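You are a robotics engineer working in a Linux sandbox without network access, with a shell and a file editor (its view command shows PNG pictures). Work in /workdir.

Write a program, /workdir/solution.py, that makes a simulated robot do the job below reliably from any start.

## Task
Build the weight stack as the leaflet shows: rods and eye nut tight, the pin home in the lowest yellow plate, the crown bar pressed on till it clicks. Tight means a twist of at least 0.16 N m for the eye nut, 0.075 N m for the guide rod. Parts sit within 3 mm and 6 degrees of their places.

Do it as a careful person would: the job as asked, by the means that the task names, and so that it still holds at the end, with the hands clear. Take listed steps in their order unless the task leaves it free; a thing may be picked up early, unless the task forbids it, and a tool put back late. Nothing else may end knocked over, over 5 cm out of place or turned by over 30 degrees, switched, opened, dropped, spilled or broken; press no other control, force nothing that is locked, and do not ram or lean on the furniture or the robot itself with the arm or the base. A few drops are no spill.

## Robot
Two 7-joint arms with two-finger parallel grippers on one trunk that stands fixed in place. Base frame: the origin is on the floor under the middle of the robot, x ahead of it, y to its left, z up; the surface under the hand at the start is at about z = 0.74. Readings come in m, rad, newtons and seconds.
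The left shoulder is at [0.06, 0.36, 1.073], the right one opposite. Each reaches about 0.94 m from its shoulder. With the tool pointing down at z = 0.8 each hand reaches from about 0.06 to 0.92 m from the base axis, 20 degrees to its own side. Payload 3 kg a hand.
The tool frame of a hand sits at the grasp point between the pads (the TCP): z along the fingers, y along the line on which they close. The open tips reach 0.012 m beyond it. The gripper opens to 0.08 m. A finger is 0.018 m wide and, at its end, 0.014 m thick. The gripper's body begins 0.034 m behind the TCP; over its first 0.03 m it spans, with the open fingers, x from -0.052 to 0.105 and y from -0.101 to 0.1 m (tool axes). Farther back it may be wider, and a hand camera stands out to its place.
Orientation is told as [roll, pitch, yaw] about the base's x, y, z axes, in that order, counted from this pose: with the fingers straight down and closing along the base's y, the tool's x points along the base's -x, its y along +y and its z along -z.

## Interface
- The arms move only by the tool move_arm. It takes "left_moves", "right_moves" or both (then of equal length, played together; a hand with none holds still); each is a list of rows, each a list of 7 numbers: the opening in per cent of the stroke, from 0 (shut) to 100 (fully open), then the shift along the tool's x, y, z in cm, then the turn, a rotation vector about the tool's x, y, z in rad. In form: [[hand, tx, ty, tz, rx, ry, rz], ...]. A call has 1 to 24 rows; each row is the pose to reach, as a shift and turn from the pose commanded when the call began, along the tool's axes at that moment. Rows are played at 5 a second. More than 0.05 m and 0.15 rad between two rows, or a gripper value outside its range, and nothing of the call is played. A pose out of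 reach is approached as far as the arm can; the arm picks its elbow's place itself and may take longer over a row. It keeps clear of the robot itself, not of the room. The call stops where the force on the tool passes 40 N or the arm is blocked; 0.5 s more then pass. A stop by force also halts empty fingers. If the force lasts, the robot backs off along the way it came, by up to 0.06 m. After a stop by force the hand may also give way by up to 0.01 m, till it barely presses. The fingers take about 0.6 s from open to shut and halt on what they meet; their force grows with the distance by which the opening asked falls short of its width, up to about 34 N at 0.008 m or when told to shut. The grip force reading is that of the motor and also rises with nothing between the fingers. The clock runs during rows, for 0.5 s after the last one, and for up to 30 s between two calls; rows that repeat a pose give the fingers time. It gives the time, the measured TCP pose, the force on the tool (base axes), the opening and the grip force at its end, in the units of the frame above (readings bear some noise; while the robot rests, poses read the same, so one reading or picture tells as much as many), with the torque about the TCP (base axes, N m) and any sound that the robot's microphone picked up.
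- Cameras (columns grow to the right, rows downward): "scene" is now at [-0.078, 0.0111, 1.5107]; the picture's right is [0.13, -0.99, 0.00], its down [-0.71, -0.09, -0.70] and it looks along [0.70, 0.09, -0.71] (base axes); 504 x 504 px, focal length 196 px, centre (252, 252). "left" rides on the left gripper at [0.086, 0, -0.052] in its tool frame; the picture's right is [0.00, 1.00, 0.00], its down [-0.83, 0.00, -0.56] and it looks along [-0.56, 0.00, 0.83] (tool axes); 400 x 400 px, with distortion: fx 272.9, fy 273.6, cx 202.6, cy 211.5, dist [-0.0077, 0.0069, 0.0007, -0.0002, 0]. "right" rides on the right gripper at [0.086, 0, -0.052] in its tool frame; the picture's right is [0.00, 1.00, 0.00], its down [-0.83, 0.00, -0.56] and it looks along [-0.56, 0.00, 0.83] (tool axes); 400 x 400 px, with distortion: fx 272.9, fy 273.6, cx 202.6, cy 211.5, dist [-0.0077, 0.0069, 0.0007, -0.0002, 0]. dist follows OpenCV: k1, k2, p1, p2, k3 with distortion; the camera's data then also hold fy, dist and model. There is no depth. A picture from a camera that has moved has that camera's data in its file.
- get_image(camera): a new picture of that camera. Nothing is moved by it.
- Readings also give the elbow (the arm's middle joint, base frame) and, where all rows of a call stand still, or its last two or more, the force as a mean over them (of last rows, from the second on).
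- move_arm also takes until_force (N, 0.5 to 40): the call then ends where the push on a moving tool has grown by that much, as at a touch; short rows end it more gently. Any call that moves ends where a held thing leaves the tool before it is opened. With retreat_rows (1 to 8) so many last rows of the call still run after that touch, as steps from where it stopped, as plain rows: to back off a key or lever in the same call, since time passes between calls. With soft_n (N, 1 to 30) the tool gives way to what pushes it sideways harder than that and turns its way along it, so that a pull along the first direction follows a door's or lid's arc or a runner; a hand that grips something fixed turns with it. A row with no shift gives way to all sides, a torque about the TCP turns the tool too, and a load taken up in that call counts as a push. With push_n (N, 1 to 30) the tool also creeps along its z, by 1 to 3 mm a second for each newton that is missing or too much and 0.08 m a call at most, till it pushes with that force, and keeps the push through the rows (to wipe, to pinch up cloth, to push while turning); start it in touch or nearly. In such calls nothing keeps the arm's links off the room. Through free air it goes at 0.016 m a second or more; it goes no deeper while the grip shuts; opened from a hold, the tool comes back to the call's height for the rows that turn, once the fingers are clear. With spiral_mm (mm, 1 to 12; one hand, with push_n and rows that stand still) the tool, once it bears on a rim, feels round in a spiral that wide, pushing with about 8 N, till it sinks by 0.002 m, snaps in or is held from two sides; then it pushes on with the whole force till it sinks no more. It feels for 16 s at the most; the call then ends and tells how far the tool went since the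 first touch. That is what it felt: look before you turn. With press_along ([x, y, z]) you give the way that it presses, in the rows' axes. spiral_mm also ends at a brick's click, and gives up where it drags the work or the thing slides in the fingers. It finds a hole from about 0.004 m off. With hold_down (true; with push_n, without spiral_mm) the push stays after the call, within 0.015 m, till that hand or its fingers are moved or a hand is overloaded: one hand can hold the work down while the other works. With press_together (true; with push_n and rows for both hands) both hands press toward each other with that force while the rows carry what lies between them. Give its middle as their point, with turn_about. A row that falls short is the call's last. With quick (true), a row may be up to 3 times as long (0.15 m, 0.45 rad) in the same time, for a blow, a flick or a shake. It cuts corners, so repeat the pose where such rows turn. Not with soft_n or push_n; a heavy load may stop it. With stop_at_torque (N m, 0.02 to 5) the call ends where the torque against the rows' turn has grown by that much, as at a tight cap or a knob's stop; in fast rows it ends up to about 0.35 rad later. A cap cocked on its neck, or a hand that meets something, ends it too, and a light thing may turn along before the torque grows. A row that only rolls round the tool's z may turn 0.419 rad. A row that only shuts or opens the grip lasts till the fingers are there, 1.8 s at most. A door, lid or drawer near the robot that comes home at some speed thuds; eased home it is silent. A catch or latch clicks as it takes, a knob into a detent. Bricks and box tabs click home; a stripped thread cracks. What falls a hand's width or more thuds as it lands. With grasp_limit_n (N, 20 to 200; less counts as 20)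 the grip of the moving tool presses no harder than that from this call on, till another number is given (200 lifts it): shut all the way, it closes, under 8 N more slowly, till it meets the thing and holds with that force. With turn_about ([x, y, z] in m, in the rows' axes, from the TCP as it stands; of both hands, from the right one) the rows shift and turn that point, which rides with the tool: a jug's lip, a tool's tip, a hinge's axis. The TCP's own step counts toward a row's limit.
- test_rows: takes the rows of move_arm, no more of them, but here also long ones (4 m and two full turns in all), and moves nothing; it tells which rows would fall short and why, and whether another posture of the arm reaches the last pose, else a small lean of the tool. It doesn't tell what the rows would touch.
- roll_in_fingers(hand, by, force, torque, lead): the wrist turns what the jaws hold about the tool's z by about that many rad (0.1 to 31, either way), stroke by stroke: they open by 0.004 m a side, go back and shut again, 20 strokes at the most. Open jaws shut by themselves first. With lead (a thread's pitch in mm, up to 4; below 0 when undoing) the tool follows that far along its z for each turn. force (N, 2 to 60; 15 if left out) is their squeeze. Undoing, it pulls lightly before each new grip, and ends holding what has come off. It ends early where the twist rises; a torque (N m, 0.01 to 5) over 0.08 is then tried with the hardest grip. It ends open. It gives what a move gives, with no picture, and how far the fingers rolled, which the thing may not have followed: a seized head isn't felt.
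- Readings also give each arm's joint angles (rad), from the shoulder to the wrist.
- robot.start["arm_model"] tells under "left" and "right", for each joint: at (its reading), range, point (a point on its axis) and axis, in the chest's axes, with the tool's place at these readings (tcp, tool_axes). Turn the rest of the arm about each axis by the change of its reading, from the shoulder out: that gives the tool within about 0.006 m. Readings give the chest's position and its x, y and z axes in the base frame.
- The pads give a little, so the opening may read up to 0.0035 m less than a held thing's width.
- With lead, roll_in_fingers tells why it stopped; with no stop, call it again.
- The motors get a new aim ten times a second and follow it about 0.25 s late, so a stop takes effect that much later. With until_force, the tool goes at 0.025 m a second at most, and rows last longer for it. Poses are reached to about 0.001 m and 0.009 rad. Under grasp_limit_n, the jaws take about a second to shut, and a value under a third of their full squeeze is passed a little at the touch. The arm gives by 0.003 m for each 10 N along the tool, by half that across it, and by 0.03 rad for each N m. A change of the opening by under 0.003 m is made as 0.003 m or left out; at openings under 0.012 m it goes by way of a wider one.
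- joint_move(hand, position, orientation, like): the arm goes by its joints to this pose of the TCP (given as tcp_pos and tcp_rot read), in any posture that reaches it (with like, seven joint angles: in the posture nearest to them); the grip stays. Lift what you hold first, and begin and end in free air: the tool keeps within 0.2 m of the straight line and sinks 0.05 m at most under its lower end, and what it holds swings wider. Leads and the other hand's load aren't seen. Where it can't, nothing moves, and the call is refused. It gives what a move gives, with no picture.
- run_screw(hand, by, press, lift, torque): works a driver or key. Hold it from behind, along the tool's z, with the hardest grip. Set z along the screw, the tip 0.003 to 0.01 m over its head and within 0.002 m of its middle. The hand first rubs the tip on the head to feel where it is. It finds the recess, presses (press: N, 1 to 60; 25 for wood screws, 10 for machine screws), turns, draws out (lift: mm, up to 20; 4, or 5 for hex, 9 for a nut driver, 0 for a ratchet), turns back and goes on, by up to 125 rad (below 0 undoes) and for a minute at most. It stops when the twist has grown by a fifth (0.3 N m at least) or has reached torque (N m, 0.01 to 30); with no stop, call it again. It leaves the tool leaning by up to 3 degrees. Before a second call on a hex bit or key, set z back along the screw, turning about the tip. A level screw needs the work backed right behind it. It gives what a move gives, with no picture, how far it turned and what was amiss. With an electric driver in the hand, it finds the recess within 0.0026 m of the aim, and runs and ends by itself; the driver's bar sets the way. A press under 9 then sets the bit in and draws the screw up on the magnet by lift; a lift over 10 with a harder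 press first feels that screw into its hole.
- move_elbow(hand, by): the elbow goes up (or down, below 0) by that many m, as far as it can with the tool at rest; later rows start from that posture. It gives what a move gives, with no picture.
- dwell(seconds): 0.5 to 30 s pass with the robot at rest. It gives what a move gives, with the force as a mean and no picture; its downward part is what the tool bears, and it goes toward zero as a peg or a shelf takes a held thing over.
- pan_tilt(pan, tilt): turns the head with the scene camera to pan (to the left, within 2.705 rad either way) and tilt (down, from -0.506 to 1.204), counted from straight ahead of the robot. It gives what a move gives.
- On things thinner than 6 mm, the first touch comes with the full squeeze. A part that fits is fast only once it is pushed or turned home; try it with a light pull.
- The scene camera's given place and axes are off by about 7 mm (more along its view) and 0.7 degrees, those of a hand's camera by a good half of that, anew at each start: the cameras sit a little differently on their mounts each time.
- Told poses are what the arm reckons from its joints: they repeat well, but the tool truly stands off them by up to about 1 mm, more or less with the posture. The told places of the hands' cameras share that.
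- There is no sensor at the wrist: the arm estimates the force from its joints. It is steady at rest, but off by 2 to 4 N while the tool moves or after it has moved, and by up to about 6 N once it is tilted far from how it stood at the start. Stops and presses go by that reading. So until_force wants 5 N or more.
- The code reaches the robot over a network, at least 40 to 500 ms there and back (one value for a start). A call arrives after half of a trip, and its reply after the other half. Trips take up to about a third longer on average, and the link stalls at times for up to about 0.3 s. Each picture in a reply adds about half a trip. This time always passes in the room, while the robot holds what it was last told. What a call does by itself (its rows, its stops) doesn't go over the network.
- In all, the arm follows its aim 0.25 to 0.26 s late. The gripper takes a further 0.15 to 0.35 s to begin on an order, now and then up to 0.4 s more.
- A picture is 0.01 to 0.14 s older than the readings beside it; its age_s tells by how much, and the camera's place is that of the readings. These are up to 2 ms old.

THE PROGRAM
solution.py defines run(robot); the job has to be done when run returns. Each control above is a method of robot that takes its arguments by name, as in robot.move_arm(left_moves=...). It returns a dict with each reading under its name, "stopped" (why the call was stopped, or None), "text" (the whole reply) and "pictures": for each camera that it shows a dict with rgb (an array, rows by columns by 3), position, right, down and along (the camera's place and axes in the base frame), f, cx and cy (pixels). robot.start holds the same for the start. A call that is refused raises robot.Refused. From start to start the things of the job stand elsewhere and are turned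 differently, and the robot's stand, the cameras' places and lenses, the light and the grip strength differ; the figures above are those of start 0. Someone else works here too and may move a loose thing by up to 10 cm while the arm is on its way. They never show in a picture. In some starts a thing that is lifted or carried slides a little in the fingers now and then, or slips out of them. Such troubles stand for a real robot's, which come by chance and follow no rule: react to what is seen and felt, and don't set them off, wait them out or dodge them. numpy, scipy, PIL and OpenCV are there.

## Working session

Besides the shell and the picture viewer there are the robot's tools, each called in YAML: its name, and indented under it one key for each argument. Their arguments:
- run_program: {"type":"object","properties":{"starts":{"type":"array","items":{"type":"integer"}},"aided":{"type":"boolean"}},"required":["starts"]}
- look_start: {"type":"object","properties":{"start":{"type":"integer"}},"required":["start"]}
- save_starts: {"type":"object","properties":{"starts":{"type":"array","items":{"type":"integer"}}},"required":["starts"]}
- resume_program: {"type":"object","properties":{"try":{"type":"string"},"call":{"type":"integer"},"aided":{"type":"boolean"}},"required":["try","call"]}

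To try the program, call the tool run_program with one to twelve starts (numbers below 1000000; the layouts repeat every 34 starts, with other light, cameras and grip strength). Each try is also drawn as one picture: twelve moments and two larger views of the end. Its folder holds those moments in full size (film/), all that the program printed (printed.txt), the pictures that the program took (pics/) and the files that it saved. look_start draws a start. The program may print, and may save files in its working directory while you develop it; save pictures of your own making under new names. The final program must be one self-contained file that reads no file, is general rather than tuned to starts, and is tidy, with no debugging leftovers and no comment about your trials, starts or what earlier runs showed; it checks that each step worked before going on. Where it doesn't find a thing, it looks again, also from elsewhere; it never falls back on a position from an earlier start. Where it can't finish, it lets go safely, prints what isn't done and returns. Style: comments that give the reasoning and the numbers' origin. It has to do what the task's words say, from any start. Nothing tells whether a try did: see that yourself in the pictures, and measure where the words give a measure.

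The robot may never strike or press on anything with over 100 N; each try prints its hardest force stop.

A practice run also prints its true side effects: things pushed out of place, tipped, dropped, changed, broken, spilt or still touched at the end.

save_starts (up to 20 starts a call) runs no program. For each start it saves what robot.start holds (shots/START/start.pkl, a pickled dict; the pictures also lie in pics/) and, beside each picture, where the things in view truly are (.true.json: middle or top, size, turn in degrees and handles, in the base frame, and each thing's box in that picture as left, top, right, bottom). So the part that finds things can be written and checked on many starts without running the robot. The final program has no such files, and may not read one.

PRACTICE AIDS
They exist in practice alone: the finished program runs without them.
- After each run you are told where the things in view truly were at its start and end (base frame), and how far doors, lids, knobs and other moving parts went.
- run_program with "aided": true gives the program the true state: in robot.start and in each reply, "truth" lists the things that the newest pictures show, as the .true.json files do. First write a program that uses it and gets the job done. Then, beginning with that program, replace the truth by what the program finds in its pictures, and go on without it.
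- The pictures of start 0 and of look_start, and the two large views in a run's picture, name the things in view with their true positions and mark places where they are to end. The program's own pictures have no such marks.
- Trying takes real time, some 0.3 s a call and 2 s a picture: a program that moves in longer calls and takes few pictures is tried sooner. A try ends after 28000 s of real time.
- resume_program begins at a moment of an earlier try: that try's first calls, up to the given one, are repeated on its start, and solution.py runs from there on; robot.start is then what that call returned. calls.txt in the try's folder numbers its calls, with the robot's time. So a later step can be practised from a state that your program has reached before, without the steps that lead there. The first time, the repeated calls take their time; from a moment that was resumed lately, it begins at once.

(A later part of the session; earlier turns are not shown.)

```bash
cd /workdir && cat src/h_planning.py dev.py show.py; sed -n 1,60p src/g_finding.py
```

```text
# ----------------------------------------------------------------------------------------------
# Choosing grips
# ----------------------------------------------------------------------------------------------
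HOVER = 0.04
TIP_GAP = 2.5 * MM  # between the fingertips and the table: the arm is good to about 1.5 mm


def tip_drop(pitch):
    """How far the fingers' lowest corner lies under the TCP."""
    return 0.012 * np.cos(pitch) + 0.009 * abs(np.sin(pitch))


class Grip:
    """A tool pose on a part. A `fitting` grip serves to build the part in, others only to move it."""

    def __init__(self, T, openings, cost, fitting):
        self.T, self.openings, self.cost, self.fitting = T, openings, cost, fitting
        self.arm, self.opening, self.above = None, None, None


def grips(thing):
    """The grips on a part that lies on the table, best first.

    Leaning the hand gains reach (0.08 m at 30 degrees) and gets it out from under other things.
    """
    p, yaw, width = thing.p, yaw_of(thing.T), KINDS[thing.kind].width
    pitches = (0, 0.15, -0.15, 0.3, -0.33, 0.45, 0.6, 0.75)
    out = []

    def add(at, yaw, pitch, cost, fitting, z=None, width=width):
        T = tool_pose((*at[:2], TABLE + TIP_GAP + tip_drop(pitch) if z is None else z), yaw, pitch)
        cost += abs(pitch) + 2 * (not fitting)
        out.append(Grip(T, (width + 0.012, width + 0.006), cost, fitting))
        if z is None:
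            # Wide open and to one side: the closing jaws then slide the part over to the middle.
            aside = (STROKE - width) / 2 - 0.003
            out.extend(Grip(T @ shift(y=y), (STROKE,), cost + 0.5, fitting) for y in (-aside, aside))

    if thing.part is BUFFER:
        for a, pitch in itertools.product(np.arange(16) * np.pi / 8, pitches):
            add(p, a, pitch, 0.02 * abs(wrap(a)), True)
    elif thing.part is PIN:
        # It goes into the stack from a hand that leans back, so that the hand's body stays clear.
        for a, pitch in itertools.product((0, np.pi), pitches):
            add(apply(thing.T, -0.003 * EX), yaw + a, pitch, 0, a == 0 and pitch < -0.3)
    elif thing.part is NUT and thing.T[2, 2] > 0.9:
        for a, pitch in itertools.product((0, np.pi), pitches):
            add(p, yaw + a, pitch, 0, pitch == 0, p[2] + RING_AT + 0.0175, 0.006)
    elif thing.part is NUT:
        # By the collar, the camera on the side of the mouth: that leaves the ring to the other hand.
        for a, pitch in itertools.product((-np.pi / 2, np.pi / 2), pitches):
            add(apply(thing.T, -0.003 * EZ), yaw + a, pitch, 0, a < 0 and -0.2 < pitch < 0.4)
    else:
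        for a, pitch, x in itertools.product((0, np.pi), pitches, (0, 0.02, -0.02, 0.035, -0.035, 0.052, -0.052)):
            add(apply(thing.T, x * EX), yaw + a, pitch, 12 * abs(x), x == 0 and abs(pitch) < 0.2)
    return sorted(out, key=lambda g: g.cost)


def plan_grip(arms, candidates, things, routed=True):
    """The first of the candidates that an arm can come down on, and get to, clear of the things."""
    spaces = {arm: Space(arm, things) for arm in arms}
    for grip in candidates:
        for arm in sorted(arms, key=lambda arm: arm.chain.stretch(grip.T)):
            space = spaces[arm]
            for space.opening in grip.openings:
                if arm.chain.stretch(grip.T) > 1 or space.hand(grip.T) < 0:
                    continue
                for q in arm.chain.postures(grip.T):
                    above = space.straight(q, shift(z=HOVER) @ grip.T) if space.clearance(q) >= 0 else None
                    if above is not None and (not routed or space.route(arm.q, above) is not None):
                        grip.arm, grip.opening, grip.above = arm, space.opening, above
                        return grip
                break
    return None


def presses(arm, thing):
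    """Tool poses that set the shut fingertips, or one open finger, on top of a part to drag it."""
    out, top = [], thing.top
    if thing.part is NUT:  # the finger would slide off its round collar, but it nests in the ring
        thing = thing.at(thing.T @ shift(z=RING_AT + 0.002))
        top = thing.p[2] + 0.003
    outward = np.arctan2(*(thing.p - arm.chain.points[1])[1::-1])
    places = (0, 0.028, -0.028, 0.055, -0.055) if isinstance(thing.part, Bar) else (0,)
    leans = [(0, 0)] + list(itertools.product((0.15, 0.3, 0.45, 0.6, 0.8), (0, 0.5, -0.5, 1, -1, 1.6, -1.6)))
    for (lean, way), spin, finger in itertools.product(leans, np.arange(12) * np.pi / 6, (0, 1, -1)):
        R = rot((outward + way) * EZ) @ rot(-lean * EY) @ rot(spin * EZ) @ DOWN
        tips = CORNERS[1::2] * (0.009, 0.007 if finger else 0.014, 0.012) + finger * (STROKE / 2 + 0.007) * EY
        corners = tips @ R.T
        touching = corners[corners[:, 2] < corners[:, 2].min() + MM].mean(0)
        for x in places:
            T = pose(np.append(apply(thing.T, x * EX)[:2], top) - touching, R)
            if arm.chain.stretch(T) < 1:
                cost = 12 * abs(x) + 0.3 * lean + 0.1 * abs(way) + 0.1 * abs(np.sin(2 * spin)) + 0.2 * abs(finger)
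                out.append(Grip(T, (STROKE * abs(finger),), cost, False))
                out[-1].along = x
    return out


def towed(T, along, step):
    """Where a part at T ends when its point `along` from the middle is dragged by `step`.

    A bar swings in like a trailer whose axle lies beyond its middle, at (length squared / 12) / along.
    """
    if along == 0:
        return pose(step) @ T
    hitch, axle = apply(T, along * EX) + step, apply(T, -(0.13 ** 2 / 12) / along * EX)
    way = unit(hitch - axle) * np.sign(along)
    return frame(hitch - along * way, EZ, way)


def plan_drag(arms, thing, things, table):
    """A press on the part, and the tool's path to where a hand can grip the part.

    Where no press gets that far, the path ends with the part as near to the robot as may be.
    """
    spaces = {arm: Space(arm, things) for arm in arms}
    around = spaces[arms[0]].points
    around = around[(around[:, 2] < thing.top + 0.01) & (np.linalg.norm(around[:, :3] - thing.p, axis=1) < 0.36)]
    known = {}

    def room(T):
        gaps = [(s.distance(around[:, :3]) - around[:, 3]).min(initial=1) for s in thing.at(T).solids()]
        return min(*gaps, T[0, 3] - table[0] - 0.07, table[3] - T[1, 3] - 0.07, 0.008)

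    def grippable(T):
        key = round(T[0, 3] / 0.012), round(T[1, 3] / 0.012), round(yaw_of(T) / 0.2)
        if key not in known:
            known[key] = plan_grip(arms, grips(thing.at(T)), things + [thing.at(T)], False) is not None
        return known[key]

    def far(T):
        ends = apply(T, np.outer((-1, 1), 0.05 * EX) if isinstance(thing.part, Bar) else np.zeros((1, 3)))
        return min(norm((end - arm.chain.points[1])[:2]) for arm in arms for end in ends)

    def paths(space, press):
        """Shortest first, the paths (tool pose, part pose) on which both stay clear."""
        queue = [(0, (0, 0), [(press.T, thing.T)], space.chain.inverse(press.T, press.above))]
        seen = {(0, 0)}
        while queue:
            length, node, path, q = heapq.heappop(queue)
            yield path
            for d in sorted(itertools.product((-1, 0, 1), repeat=2), key=norm):
                ahead, step = (node[0] + d[0], node[1] + d[1]), 0.015 * np.array([*d, 0])
                tool, part = pose(step) @ path[-1][0], towed(path[-1][1], press.along, step)
                if ahead in seen or length > 0.2 or room(part) < room(path[-1][1]):
                    continue
                seen.add(ahead)
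                there = space.chain.inverse(tool, q) if space.chain.stretch(tool) < 1 and space.hand(tool) >= 0 else None
                if there is not None and space.clearance(there) >= 0:
                    heapq.heappush(queue, (length + norm(step), ahead, path + [(tool, part)], there))

    best, tried = (far(thing.T) - 0.015, None), 0
    for arm, press in sorted(((arm, g) for arm in arms for g in presses(arm, thing)), key=lambda c: c[1].cost):
        spaces[arm].opening = press.openings[0]
        if spaces[arm].hand(shift(z=-0.004) @ press.T) < 0 or plan_grip([arm], [press], things) is None:
            continue
        for path in paths(spaces[arm], press):
            tried += 1
            if len(path) > 2 and grippable(path[-2][1]) and grippable(path[-1][1]):
                return press, path[1:], True
            if far(path[-1][1]) < best[0]:
                best = far(path[-1][1]), (press, path[1:], False)
        if tried > 1500:
            break
    return best[1]
import glob,pickle,json,sys,time
for _f in sorted(glob.glob('/workdir/src/*.py')): exec(compile(open(_f).read(),_f,'exec'))
from tools import load,truth,save
np.set_printoptions(precision=4,suppress=True,linewidth=170)
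def draw(view,items,k=3,crop=None,solids=()):
    im=cv2.resize(view.rgb,None,fx=k,fy=k,interpolation=cv2.INTER_CUBIC); al=[]
    for part,T in items:
        e=visible_edges(part,T,view,solids)
        if not len(e): continue
        uv=view.project(apply(T,e[:,:3])); al.append(uv)
        for u in (uv+.5)*k-.5: cv2.circle(im,(int(u[0]*16),int(u[1]*16)),16,(255,0,255),-1,cv2.LINE_AA,4)
    if crop and al:
        uv=np.vstack(al); c=(uv.min(0)+uv.max(0))/2*k; h=max(np.ptp(uv,axis=0).max()*k/2+12*k,20*k)
        M=np.array([[crop/2/h,0,crop/2-c[0]*crop/2/h],[0,crop/2/h,crop/2-c[1]*crop/2/h]])
        im=cv2.warpAffine(im,M,(crop,crop),flags=cv2.INTER_LINEAR)
    elif crop: im=cv2.resize(im,(crop,crop))
    return np.ascontiguousarray(im[::-1,::-1])
def grid(ims,cols):
    ims=list(ims)
    while len(ims)%cols: ims.append(ims[0]*0)
    return np.vstack([np.hstack(ims[i:i+cols]) for i in range(0,len(ims),cols)])
def metric(view,o,u,v,hu,hv,px=480):
    """picture of the plane through o spanned by u (right), v (up), with 5 mm ticks"""
    res=2*max(hu,hv)/px
    a=np.arange(px)*res-max(hu,hv); U,V=np.meshgrid(a,-a)
    uv=view.project(np.array(o)+U[...,None]*u+V[...,None]*v).astype('f4')
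    im=cv2.remap(view.rgb,uv[...,0],uv[...,1],cv2.INTER_CUBIC)
    for i in range(-20,21):
        for j in range(-20,21):
            cv2.circle(im,(int(px/2+i*.005/res),int(px/2+j*.005/res)),2 if i%2==0 and j%2==0 else 1,(0,255,255) if i and j else (255,0,255),-1)
    return im
def axial(view,o,z,h,px=480):
    z=unit(z); u=unit(np.cross(z,view.eye-np.array(o))); return metric(view,o,u,z,h,h,px)
def rview(run,k):
    if isinstance(run,int): run=glob.glob(f'/workdir/runs/{run:03d}_*')[0]
    d=pickle.load(open(f'{run}/v{k:03d}.pkl','rb')); v=View.__new__(View); v.__dict__.update(d); v.img=cv2.GaussianBlur(v.rgb.astype(np.float32),(0,0),0.6); return v
def survey(s):
    d=pickle.load(open(sorted(glob.glob(f'/workdir/runs/*_start{s}/survey.pkl'))[-1],'rb')); V=[]
    for tag,side,p,o in d['views']:
        p=dict(p); p['rgb']=cv2.imdecode(p['rgb'],1); v=View(p,o,np.zeros(3),np.eye(4)); v.tag,v.side=tag,side; V.append(v)
    return V,d['truth'],d['start']
def calibrated(s):
    V,tr,st=survey(s); cal=pickle.load(open('/workdir/tmp/cal.pkl','rb'))[s]
    for side in('left','right'):
        w=wood_tint([v for v in V[:16] if v.side==side])
        for v in V:
            if v.side==side: v.wood=w; v.cam=v.told@cal[side][0]
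    return V,tr,st,cal
def tr_of(tr,k): return [x for x in tr if {'pin':'selector','nut':'eye nut','head':'head pl'}.get(k,k+' stack' if k in('red','yellow','green') else k) in x['name']]
SURVEYS=(0,3,5,9,12,13,17,22,24,30,31,32)
_d=open('/workdir/dbg.py').read()
exec(_d[_d.index('PARTS=dict'):_d.index('def checkpoint')])
def LOG(*a): print(*a)
def ck(run,k):
    if isinstance(run,int): run=glob.glob(f'/workdir/runs/{run:03d}_*')[0]
    d=pickle.load(open(f'{run}/ck{k:02d}.pkl','rb'))
    class R: start=d['start']
    b=Builder(R); b.things=load_things(d['things']); b.base=b.all('base')[0]; b.table,b.kit=d['table'],d['kit']
    for a,x in zip(b.arms,d['arms']): a.__dict__.update(x); a.T=a.aim; a.q=(a.chain.postures(a.T) or [a.q])[0]
    return b
def held_of(v): return Thing(v.kind,PARTS[v.kind],v.T@v.held)
def dry(b):
    """arms that only pretend to move"""
    for a in b.arms:
        def play(poses,a=a,**o):
            for T in poses:
                q=a.chain.inverse(T,a.q)
                if q is None: raise Trouble('IK')
                a.q=q
            a.T=a.aim=poses[-1]; a.opening=a.grip if not a.thing else a.opening; return True
        a.play=play; a.look=lambda a=a: a.T@MOUNT
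    return b
exec(open('/workdir/dev.py').read())
run=int(sys.argv[1]); cols=int(sys.argv[2]); k=float(sys.argv[3]); ims=[]
for a in sys.argv[4:]:
    for i in (range(int(a.split('-')[0]),int(a.split('-')[1])+1) if '-' in a else [int(a)]):
        try: v=rview(run,i)
        except FileNotFoundError: continue
        im=cv2.resize(np.ascontiguousarray(v.rgb[::-1,::-1]),None,fx=k,fy=k,interpolation=cv2.INTER_CUBIC if k>=1 else cv2.INTER_AREA); cv2.putText(im,f'{i}{v.side[0]}',(3,16),0,.6,(255,0,0),2); ims.append(im)
save('a.png',grid(ims,cols))
# ----------------------------------------------------------------------------------------------
# Finding things: colour classes on a map seen from above, then the edge fit
# ----------------------------------------------------------------------------------------------
OTHER, RED, YELLOW, GREEN, BLUE, DARK, PALE, GREY = range(8)
CELL = 0.003
AREA = (0.18, 1.11, -0.72, 0.81)  # x and y limits of the map: all that the arms can reach


def tones(rgb):
    """Log red over green, log blue over green, and log brightness: light shifts only the last."""
    log = np.log(rgb + 8)
    return np.stack([log[..., 0] - log[..., 1], log[..., 2] - log[..., 1], log.mean(-1)], -1)


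def wood_tint(views):
    """The table's tint in one camera: the commonest warm tint in its pictures."""
    tints = np.vstack([tones(v.img[::4, ::4]).reshape(-1, 3)[:, :2] for v in views])
    tint = np.array([0.11, -0.19])
    for width in (0.12, 0.08, 0.05, 0.04):
        tint = np.median(tints[np.linalg.norm(tints - tint, axis=1) < width], axis=0)
    return tint


def rise(x, a, b):
    return np.clip((x - a) / (b - a), 0, 1)


def classes(view):
    """How far each pixel belongs to each class, 0 to 1.

    Against the wood, which keeps its tint within 0.05 in sun and shade, grey parts lie at
    (-0.11, 0.2), red at (0.75, 0.1), yellow at (0.05, -0.75) and green at (-0.6, -0.3).
    """
    if view.classes is None:
        t = tones(view.img)
        u, v, light = t[..., 0] - view.wood[0], t[..., 1] - view.wood[1], t[..., 2]
        odd = rise(np.hypot(u, v), 0.07, 0.13)
        odd[(view.img[..., 0] > 245) & (np.abs(u) < 0.2) & (np.abs(v) < 0.11)] = 0  # wood in full sun
        wood = cv2.resize(np.dstack([(1 - odd) * light, 1 - odd]), (50, 50), interpolation=cv2.INTER_AREA)
        wood = cv2.GaussianBlur(wood, (0, 0), 3) + 0.02 * wood.mean((0, 1)) + 1e-6
        light = light - cv2.resize(wood[..., 0] / wood[..., 1], light.shape[::-1])
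        plain = rise(np.hypot(u + 0.08, v - 0.15), 0.32, 0.22)
        dark = plain * rise(light, -0.35, -0.7)
        maps = [np.maximum(odd, rise(light, -0.6, -0.9)),
                rise(u, 0.2, 0.4) * rise(v, -0.2, -0.05),
                rise(v, -0.2, -0.4) * rise(np.abs(u), 0.3, 0.2),
                rise(u, -0.2, -0.35) * rise(v, 0.05, -0.08),
                rise(v, 0.4, 0.6) * rise(v + u, 0.05, 0.2),
                dark, plain * odd * rise(light, -0.15, 0.1), plain * np.maximum(odd, dark)]
        view.classes = np.dstack(maps).astype(np.float32)
    return view.classes


def clear_sight(view, solids):
    """1 where the picture is free of the camera's own fingers and of the given solids."""
    mask = np.ones(view.rgb.shape[:2], np.float32)
    for solid in view.fingers() + list(solids):
        corners = apply(solid.T, CORNERS * (solid.half + 2 * MM))
        if ((corners - view.eye) @ view.cam[:3, 2]).min() > 0.005:
            cv2.fillConvexPoly(mask, cv2.convexHull(view.project(corners).astype(np.int32)), 0)
```

```bash
cd /workdir && python3 show.py 34 4 1.0 1 2 3 4 && ls runs/034_start1 runs/034_start1/film | head -70; cat runs/034_start1/calls.txt | sed -n '1,50p' | cut -c1-200
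```

```text
runs/034_start1:
calls.txt
ck18.pkl
ck19.pkl
ck20.pkl
ck21.pkl
ck22.pkl
film
film.png
log.txt
pics
printed.txt
solution.py
v000.pkl
v001.pkl
v002.pkl
v003.pkl
v004.pkl
v005.pkl
v006.pkl
v007.pkl
v008.pkl
v009.pkl
v010.pkl
v011.pkl
v012.pkl
v013.pkl
v014.pkl
v015.pkl
v016.pkl
v017.pkl
v018.pkl
v019.pkl
v020.pkl
v021.pkl
v022.pkl
v023.pkl
v024.pkl
v025.pkl
v026.pkl
v027.pkl

runs/034_start1/film:
00_1670s.png
01_1763s.png
02_1763s.png
03_1859s.png
04_1859s.png
05_1958s.png
06_1958s.png
07_2061s.png
08_2061s.png
09_2170s.png
10_2170s.png
11_2274s.png
1 1.3 s move_arm
2 2.7 s move_arm
3 5.7 s move_arm
4 8.2 s move_arm
5 10.6 s move_arm
6 10.9 s get_image
7 13.3 s move_arm
8 13.6 s get_image
9 16.0 s move_arm
10 16.4 s get_image
11 18.7 s move_arm
12 19.1 s get_image
13 21.6 s move_arm
14 21.9 s get_image
15 24.3 s move_arm
16 24.6 s get_image
17 27.0 s move_arm
18 27.3 s get_image
19 29.6 s move_arm
20 30.0 s get_image
21 33.6 s move_arm
22 35.7 s move_arm
23 36.0 s get_image
24 38.2 s move_arm
25 38.5 s get_image
26 40.6 s move_arm
27 41.0 s get_image
28 43.1 s move_arm
29 43.4 s get_image
30 46.0 s move_arm
31 46.3 s get_image
32 48.5 s move_arm
33 48.8 s get_image
34 51.1 s move_arm
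35 51.4 s get_image
36 53.5 s move_arm
37 53.8 s get_image
38 57.5 s move_arm
39 61.6 s move_arm
40 63.6 s move_arm
41 63.9 s get_image
42 67.6 s move_arm
43 67.9 s get_image
44 70.5 s move_arm
45 70.8 s get_image
46 73.6 s move_arm
47 73.9 s get_image
48 76.2 s move_arm
49 76.5 s get_image
50 78.6 s move_arm
```

View /workdir/tmp/a.png

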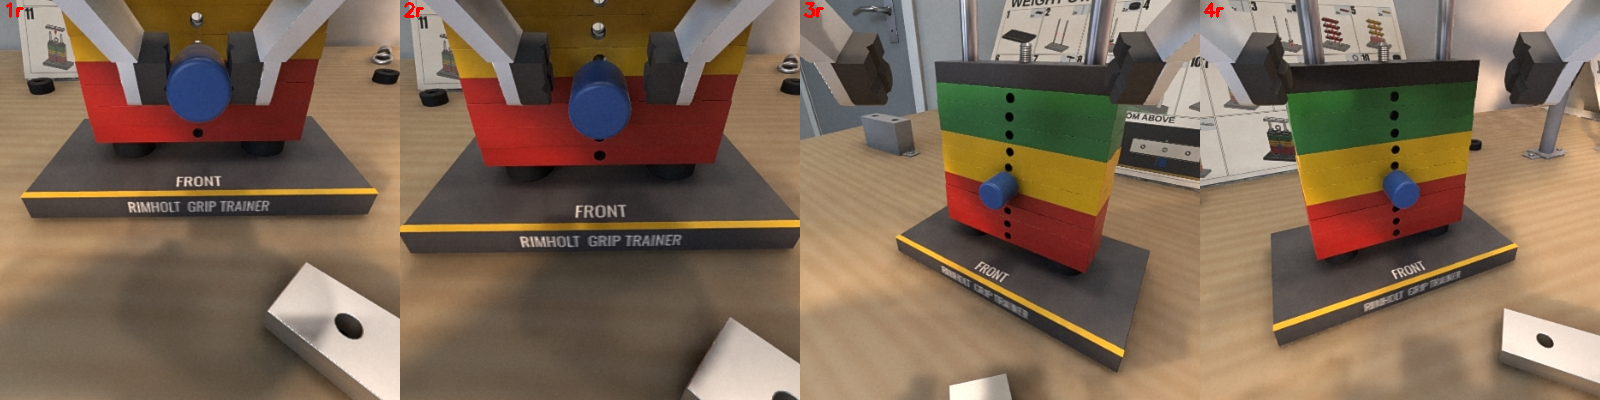

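```bash
cd /workdir && python3 show.py 34 4 1.0 11 12 13 14 19 23 27 && ls runs/034_start1/film runs/033_start1/film; cat runs/034_start1/printed.txt
```

```text
runs/033_start1/film:
00_1670s.png
01_1759s.png
02_1759s.png
03_1854s.png
04_1854s.png
05_1953s.png
06_1953s.png
07_2064s.png
08_2064s.png
09_2173s.png
10_2173s.png
11_2275s.png

runs/034_start1/film:
00_1670s.png
01_1763s.png
02_1763s.png
03_1859s.png
04_1859s.png
05_1958s.png
06_1958s.png
07_2061s.png
08_2061s.png
09_2170s.png
10_2170s.png
11_2274s.png
nut: it is not seen at its place; trying again
done 943 calls 2273.4 s
```

View /workdir/tmp/a.png

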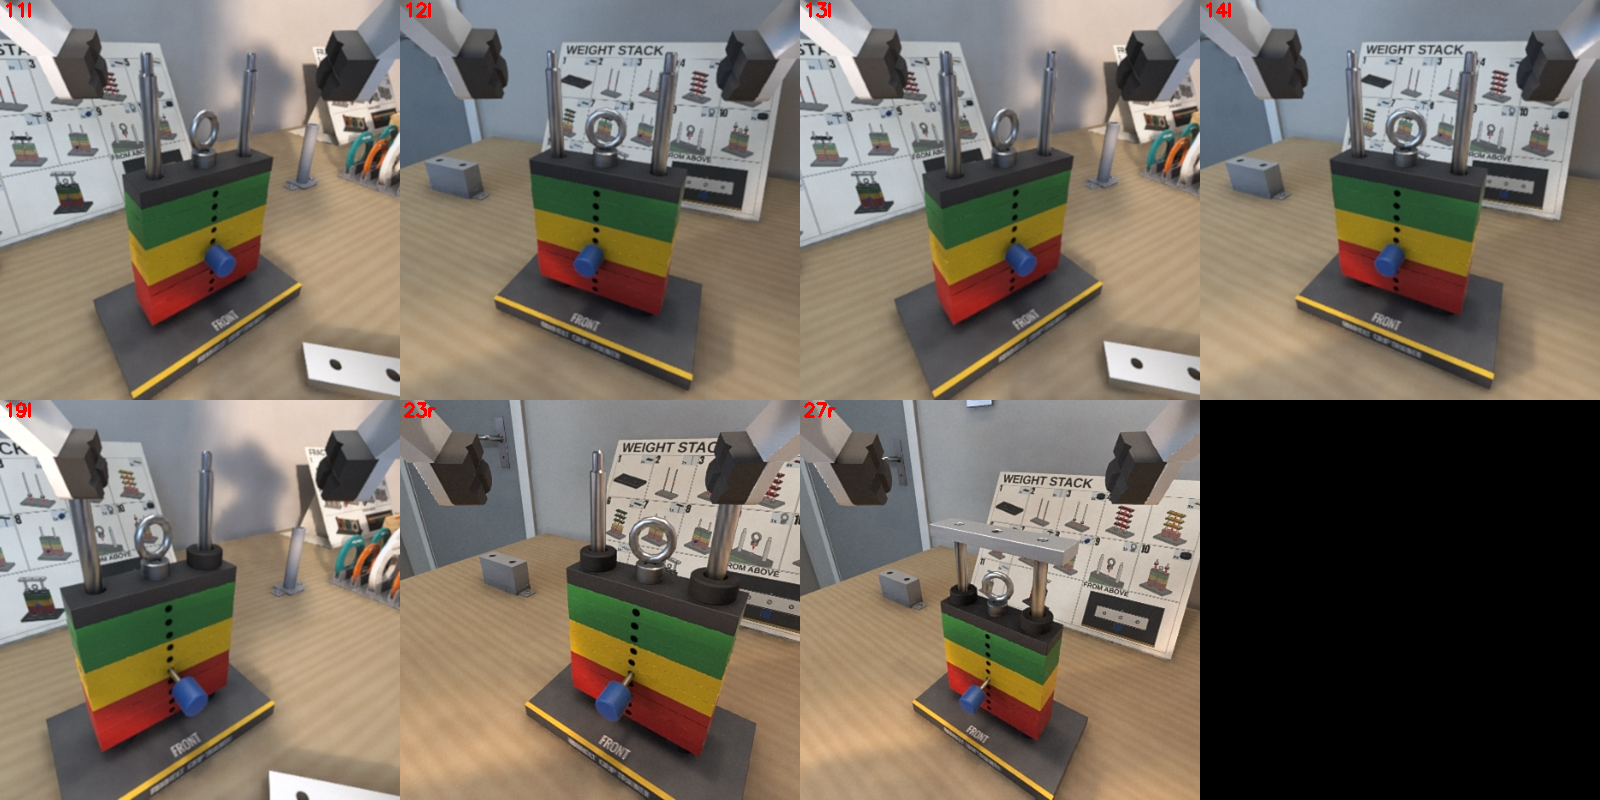

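View /workdir/runs/034_start1/film.png

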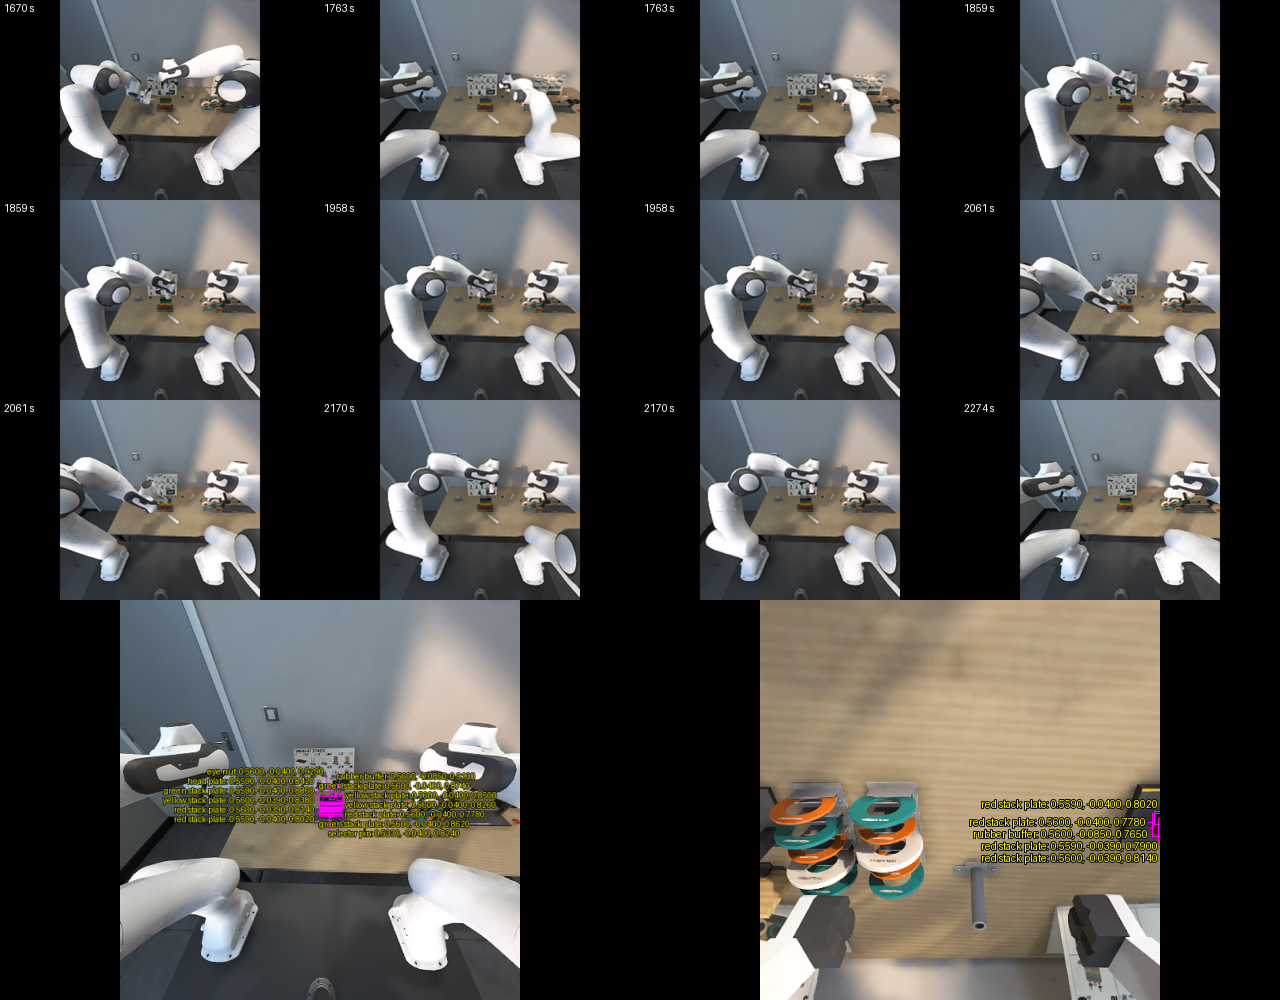

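```bash
cd /workdir && python3 show.py 34 4 1.0 15 16 17 18 && sed -n '858,890p' runs/034_start1/calls.txt; cat src/c_vision.py | sed -n 1,249p
```

```text
858 2118.7 s move_arm
859 2118.9 s get_image
860 2120.4 s move_arm
861 2121.6 s move_arm
862 2125.6 s move_arm
863 2125.9 s get_image
864 2127.6 s move_arm
865 2129.0 s move_arm
866 2131.8 s move_arm
867 2133.4 s move_arm
868 2134.8 s move_arm
869 2138.7 s move_arm
870 2139.8 s move_arm
871 2140.1 s get_image
872 2141.8 s move_arm
873 2142.1 s get_image
874 2143.8 s move_arm
875 2145.4 s move_arm
876 2146.8 s move_arm
877 2148.2 s move_arm
878 2149.6 s move_arm
879 2151.9 s move_arm
880 2156.5 s move_arm
881 2157.8 s move_arm
882 2164.6 s move_arm
883 2166.5 s move_arm
884 2168.1 s move_arm
885 2169.7 s move_arm
886 2173.2 s move_arm
887 2173.5 s get_image
888 2174.7 s move_arm
889 2175.8 s move_arm
890 2179.8 s move_arm
# ----------------------------------------------------------------------------------------------
# Pictures, and fitting the drawn edges of a part to them
# ----------------------------------------------------------------------------------------------
MOUNT = pose((0.0864, 0, -0.0521), rot((-0.4676, -0.4676, 1.5196)))  # a hand's camera in its tool frame


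class View:
    """A hand camera's picture and pose; `fix` corrects the told pose for the mount's error."""

    def __init__(self, picture, opening, bias, fix):
        self.rgb = np.ascontiguousarray(picture["rgb"])
        self.img = cv2.GaussianBlur(self.rgb.astype(np.float32), (0, 0), 0.6)
        axes = np.column_stack([picture["right"], picture["down"], picture["along"]])
        self.told = pose(picture["position"] + bias, Rotation.from_matrix(axes).as_matrix())
        self.cam, self.tool = self.told @ fix, self.told @ inv(MOUNT)
        self.opening = opening
        self.wood, self.classes = None, None
        self.f = np.array([picture["f"], picture.get("fy", picture["f"])], float)
        self.c = np.array([picture["cx"], picture["cy"]], float)
        self.dist = np.array(picture.get("dist", np.zeros(5)), float)
        self.size = np.array(self.rgb.shape[1::-1])

    @property
    def eye(self):
        return self.cam[:3, 3]

    def project(self, points, cam=None):
        cam = self.cam if cam is None else cam
        q = (np.asarray(points, float) - cam[:3, 3]) @ cam[:3, :3]
        depth = np.maximum(q[..., 2], 1e-3)
        x, y = np.clip(q[..., 0] / depth, -3, 3), np.clip(q[..., 1] / depth, -3, 3)
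        k1, k2, p1, p2, k3 = self.dist
        r2 = np.minimum(x * x + y * y, 2.0)
        radial = 1 + r2 * (k1 + r2 * (k2 + r2 * k3))
        u = x * radial + 2 * p1 * x * y + p2 * (r2 + 2 * x * x)
        v = y * radial + p1 * (r2 + 2 * y * y) + 2 * p2 * x * y
        return np.stack([u, v], -1) * self.f + self.c

    def inside(self, uv, margin=2):
        return ((uv >= margin) & (uv <= self.size - 1 - margin)).all(-1)

    def sample(self, uv, img=None):
        """Bilinear samples at any array of pixel places."""
        img = self.img if img is None else img
        points = uv.reshape(-1, 2).astype(np.float32)
        rows = np.pad(points, ((0, -len(points) % 256), (0, 0))).reshape(-1, 256, 2)
        out = cv2.remap(img, rows, None, cv2.INTER_LINEAR, borderMode=cv2.BORDER_REPLICATE)
        return out.reshape(-1, *img.shape[2:])[:len(points)].reshape(uv.shape[:-1] + img.shape[2:])

    def rays(self, uv):
        q = (np.asarray(uv, float) - self.c) / self.f
        k1, k2 = self.dist[:2]
        r2 = (q * q).sum(-1, keepdims=True)
        q = q / (1 + r2 * (k1 + r2 * k2))
        return unit(np.concatenate([q, np.ones_like(r2)], -1) @ self.cam[:3, :3].T)

    def on_level(self, uv, z):
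        d = self.rays(uv)
        return self.eye + d * ((z - self.eye[2]) / np.minimum(d[..., 2], -1e-3))[..., None]

    def fingers(self):
        return [s.moved(self.tool) for s in finger_solids(self.opening)]

    def sees(self, points, solids=()):
        seen = self.inside(self.project(points), 4)
        seen &= (points - self.eye) @ self.cam[:3, 2] > 0.02
        for solid in self.fingers() + list(solids):
            seen &= ~solid.hides(self.eye, points, 1.5 * MM)
        return seen


def finger_solids(opening):
    """Each finger as its pad and the slanting shank behind it, in the tool's frame."""
    out = []
    for s in (-1, 1):
        out.append(box((0.018, 0.014, 0.021), (0, s * (opening / 2 + 0.007), 0.0015)))
        out.append(box((0.020, 0.024, 0.028), (0, s * (opening / 2 + 0.0155), -0.022)))
    return out


def visible_edges(part, T, view, solids=()):
    edges = part.edges(apply(inv(T), view.eye))
    eye = apply(inv(T), view.eye)
    keep = view.sees(apply(T, edges[:, :3]), solids)
    if len(part.solids) > 1:
        for solid in part.solids:
            keep &= ~solid.hides(eye, edges[:, :3], -0.7 * MM) | (np.abs(solid.distance(edges[:, :3])) < 0.8 * MM)
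    return edges[keep]


def edge_places(view, T, edges):
    """Where the edges fall in the picture, and their unit normals there."""
    uv = view.project(apply(T, edges[:, :3]))
    along = unit(view.project(apply(T, edges[:, :3] + 1e-4 * edges[:, 3:6])) - uv)
    return uv, np.stack([-along[:, 1], along[:, 0]], -1)


def contrast(a, b):
    """Colour difference, relative to the brightness so that shade and sun count alike."""
    return np.linalg.norm(a - b, axis=-1) / np.sqrt((a + b).mean(-1) / 2 + 20) / 11


def find_edges(view, uv, normal, reach):
    """The offset along each normal to the best edge within reach (pixels), and its strength."""
    steps = np.arange(-np.ceil(reach * 2) - 3, np.ceil(reach * 2) + 4) / 2
    along = np.stack([normal[:, 1], -normal[:, 0]], -1)
    at = uv[:, None] + steps[None, :, None] * normal[:, None]
    profile = sum(view.sample(at + k * along[:, None]) for k in (-0.8, 0, 0.8)) / 3
    slope = np.linalg.norm(profile[:, 4:] - profile[:, :-4], axis=-1)
    strength = contrast(profile[:, 4:], profile[:, :-4])[:, 1:-1]
    before, here, after = slope[:, :-2], slope[:, 1:-1], slope[:, 2:]
    offsets = steps[3:-3]
    peak = (here >= before) & (here > after)
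    score = peak * np.sqrt(strength) * np.exp(-0.5 * (offsets / reach) ** 2)
    i, k = np.arange(len(uv)), score.argmax(1)
    bend = np.minimum(before[i, k] - 2 * here[i, k] + after[i, k], -1e-6)
    fine = np.clip(0.25 * (before[i, k] - after[i, k]) / bend, -0.25, 0.25)
    return offsets[k] + fine, strength[i, k] * peak[i, k]


class Match:
    """The edges of one part, found in one picture near where the pose T puts them."""

    def __init__(self, part, T, view, reach, solids=()):
        self.view = view
        self.edges = visible_edges(part, T, view, solids)
        self.count = len(self.edges)
        uv, self.normal = edge_places(view, T, self.edges) if self.count else (np.zeros((0, 2)),) * 2
        offset, strength = find_edges(view, uv, self.normal, reach) if self.count else (np.zeros(0),) * 2
        self.found = uv + offset[:, None] * self.normal
        self.weight = self.edges[:, 6] * np.clip((strength - 0.03) / 0.12, 0, 1)
        self.hits = float((self.edges[:, 6] * (np.abs(offset) < 1.0) * (strength > 0.06)).sum())
        self.total = float(self.edges[:, 6].sum())

    def misfit(self, T, cam=None):
        return ((self.view.project(apply(T, self.edges[:, :3]), cam) - self.found) * self.normal).sum(-1)


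def solve(misfit, weight, x, sigma, scale, rounds=3):
    """Gauss-Newton on pixel misfits with a Cauchy loss; each unknown has a prior 0 +- sigma."""
    x = np.array(x, float)
    for _ in range(rounds):
        r = misfit(x)
        J = np.column_stack([(misfit(x + 1e-5 * e) - r) / 1e-5 for e in np.eye(len(x))])
        w = weight / (1 + (r / scale) ** 2)
        prior = (0.5 / np.asarray(sigma)) ** 2  # an edge is good to about half a pixel
        H = J.T @ (J * w[:, None]) + np.diag(prior)
        x -= np.linalg.solve(H, J.T @ (w * r) + prior * x)
    return x, 0.25 * np.linalg.inv(H)


class Fit:
    """A fitted pose, the share of the part's edges found there, and the spread of the unknowns."""

    def __init__(self, T, share=0.0, count=0, spread=None):
        self.T, self.share, self.count, self.spread = T, share, count, spread


def fit(part, T0, views, sigma, reaches=(6, 4, 2.5, 1.5, 1.5), solids=()):
    """Refine the pose T0 along those of its own six axes whose sigma is not 0."""
    sigma = np.array(sigma, float)
    free = np.flatnonzero(sigma)
    x, spread = np.zeros(len(free)), np.full(6, np.inf)

    def place(x):
        d = np.zeros(6)
        d[free] = x
        return nudge(T0, d)

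    def misfit(x):
        T = place(x)
        return np.concatenate([m.misfit(T) for m in matches])

    for reach in reaches:
        matches = [Match(part, place(x), v, reach, solids) for v in views]
        weight = np.concatenate([m.weight for m in matches] + [[]])
        if len(weight) < 8:
            return Fit(T0, spread=spread)
        x, cov = solve(misfit, weight, x, sigma[free], reach / 3)
    spread = np.zeros(6)
    spread[free] = np.sqrt(np.diag(cov))
    share = sum(m.hits for m in matches) / sum(m.total for m in matches)
    return Fit(place(x), share, len(weight), spread)


def close_fit(part, T0, views, sigma, doubt, solids=()):
    """The same for a part that may be `doubt` off, however large that is in these pictures."""
    pixels = doubt * max(v.f[0] / norm(v.eye - T0[:3, 3]) for v in views)
    return fit(part, T0, views, sigma, [max(1.5, pixels * k) for k in (1, 0.7, 0.45, 0.3, 0.2, 0)], solids)


def search(part, T0, view, axes, solids=(), keep=1):
    """The poses on a grid round T0 ({axis: offsets}) whose edges lie best on the picture's."""
    edges = visible_edges(part, T0, view, solids)
    if len(edges) < 8:
        return [T0]
    edges = edges[::max(1, len(edges) // 120)]
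    _, normal = edge_places(view, T0, edges)
    grid = np.zeros((int(np.prod([len(a) for a in axes.values()])), 6))
    grid[:, list(axes)] = list(itertools.product(*axes.values()))
    turns = Rotation.from_rotvec(grid[:, 3:]).as_matrix()
    uv = view.project(apply(T0, edges[:, :3] @ turns.transpose(0, 2, 1) + grid[:, None, :3]))
    strength = contrast(view.sample(uv + 1.5 * normal), view.sample(uv - 1.5 * normal))
    score = (np.sqrt(np.minimum(strength, 0.6)) * view.inside(uv) * edges[:, 6]).sum(1)
    best = []
    for k in np.argsort(-score)[:300]:
        if all(np.abs(uv[k] - uv[j]).max() > 5 for j in best):
            best.append(k)
            if len(best) == keep:
                break
    return [nudge(T0, grid[k]) for k in best]


def span(half, step):
    n = int(np.ceil(half / step))
    return np.arange(-n, n + 1) * step


def calibrate(views, base):
    """The error of a hand camera's mount, and the base plate's pose, from views of it all round.

    A wrong mount moves the plate differently in each view, which tells the two apart.
    """
    near = {0: span(0.014, 1.5 * MM), 1: span(0.014, 1.5 * MM)}
    for view in views:
        view.cam = view.told
    alone = [fit(BASE, search(BASE, base, v, near)[0], [v], [0.01] * 3 + [0.02] * 3) for v in views]
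    good = [(v, f.T) for v, f in zip(views, alone) if f.share > 0.5]
    if len(good) < 4:
        return None

    def place(x):
        return nudge(base, (*x[6:9], 0, 0, x[9]))

    def disagreement(x):
        gaps = [inv(place(x)) @ nudge(v.told, x[:6]) @ inv(v.told) @ T - HERE for v, T in good]
        return np.concatenate([(gap[:3] * (100, 100, 100, 1000)).ravel() for gap in gaps])

    def misfit(x):
        return np.concatenate([m.misfit(place(x), nudge(m.view.told, x[:6])) for m in matches])

    sigma = [0.01] * 8 + [0.3 * MM, 0.03]  # the table's height is known
    x, _ = solve(disagreement, np.ones(12 * len(good)), np.zeros(10), sigma, 1.0, 8)
    for reach in (4, 3, 2, 1.5, 1.5):
        for view in views:
            view.cam = nudge(view.told, x[:6])
        matches = [Match(BASE, place(x), v, reach) for v in views]
        x, _ = solve(misfit, np.concatenate([m.weight for m in matches]), x, sigma, reach / 3)
    return nudge(HERE, x[:6]), Fit(place(x), sum(m.hits for m in matches) / sum(m.total for m in matches))
```

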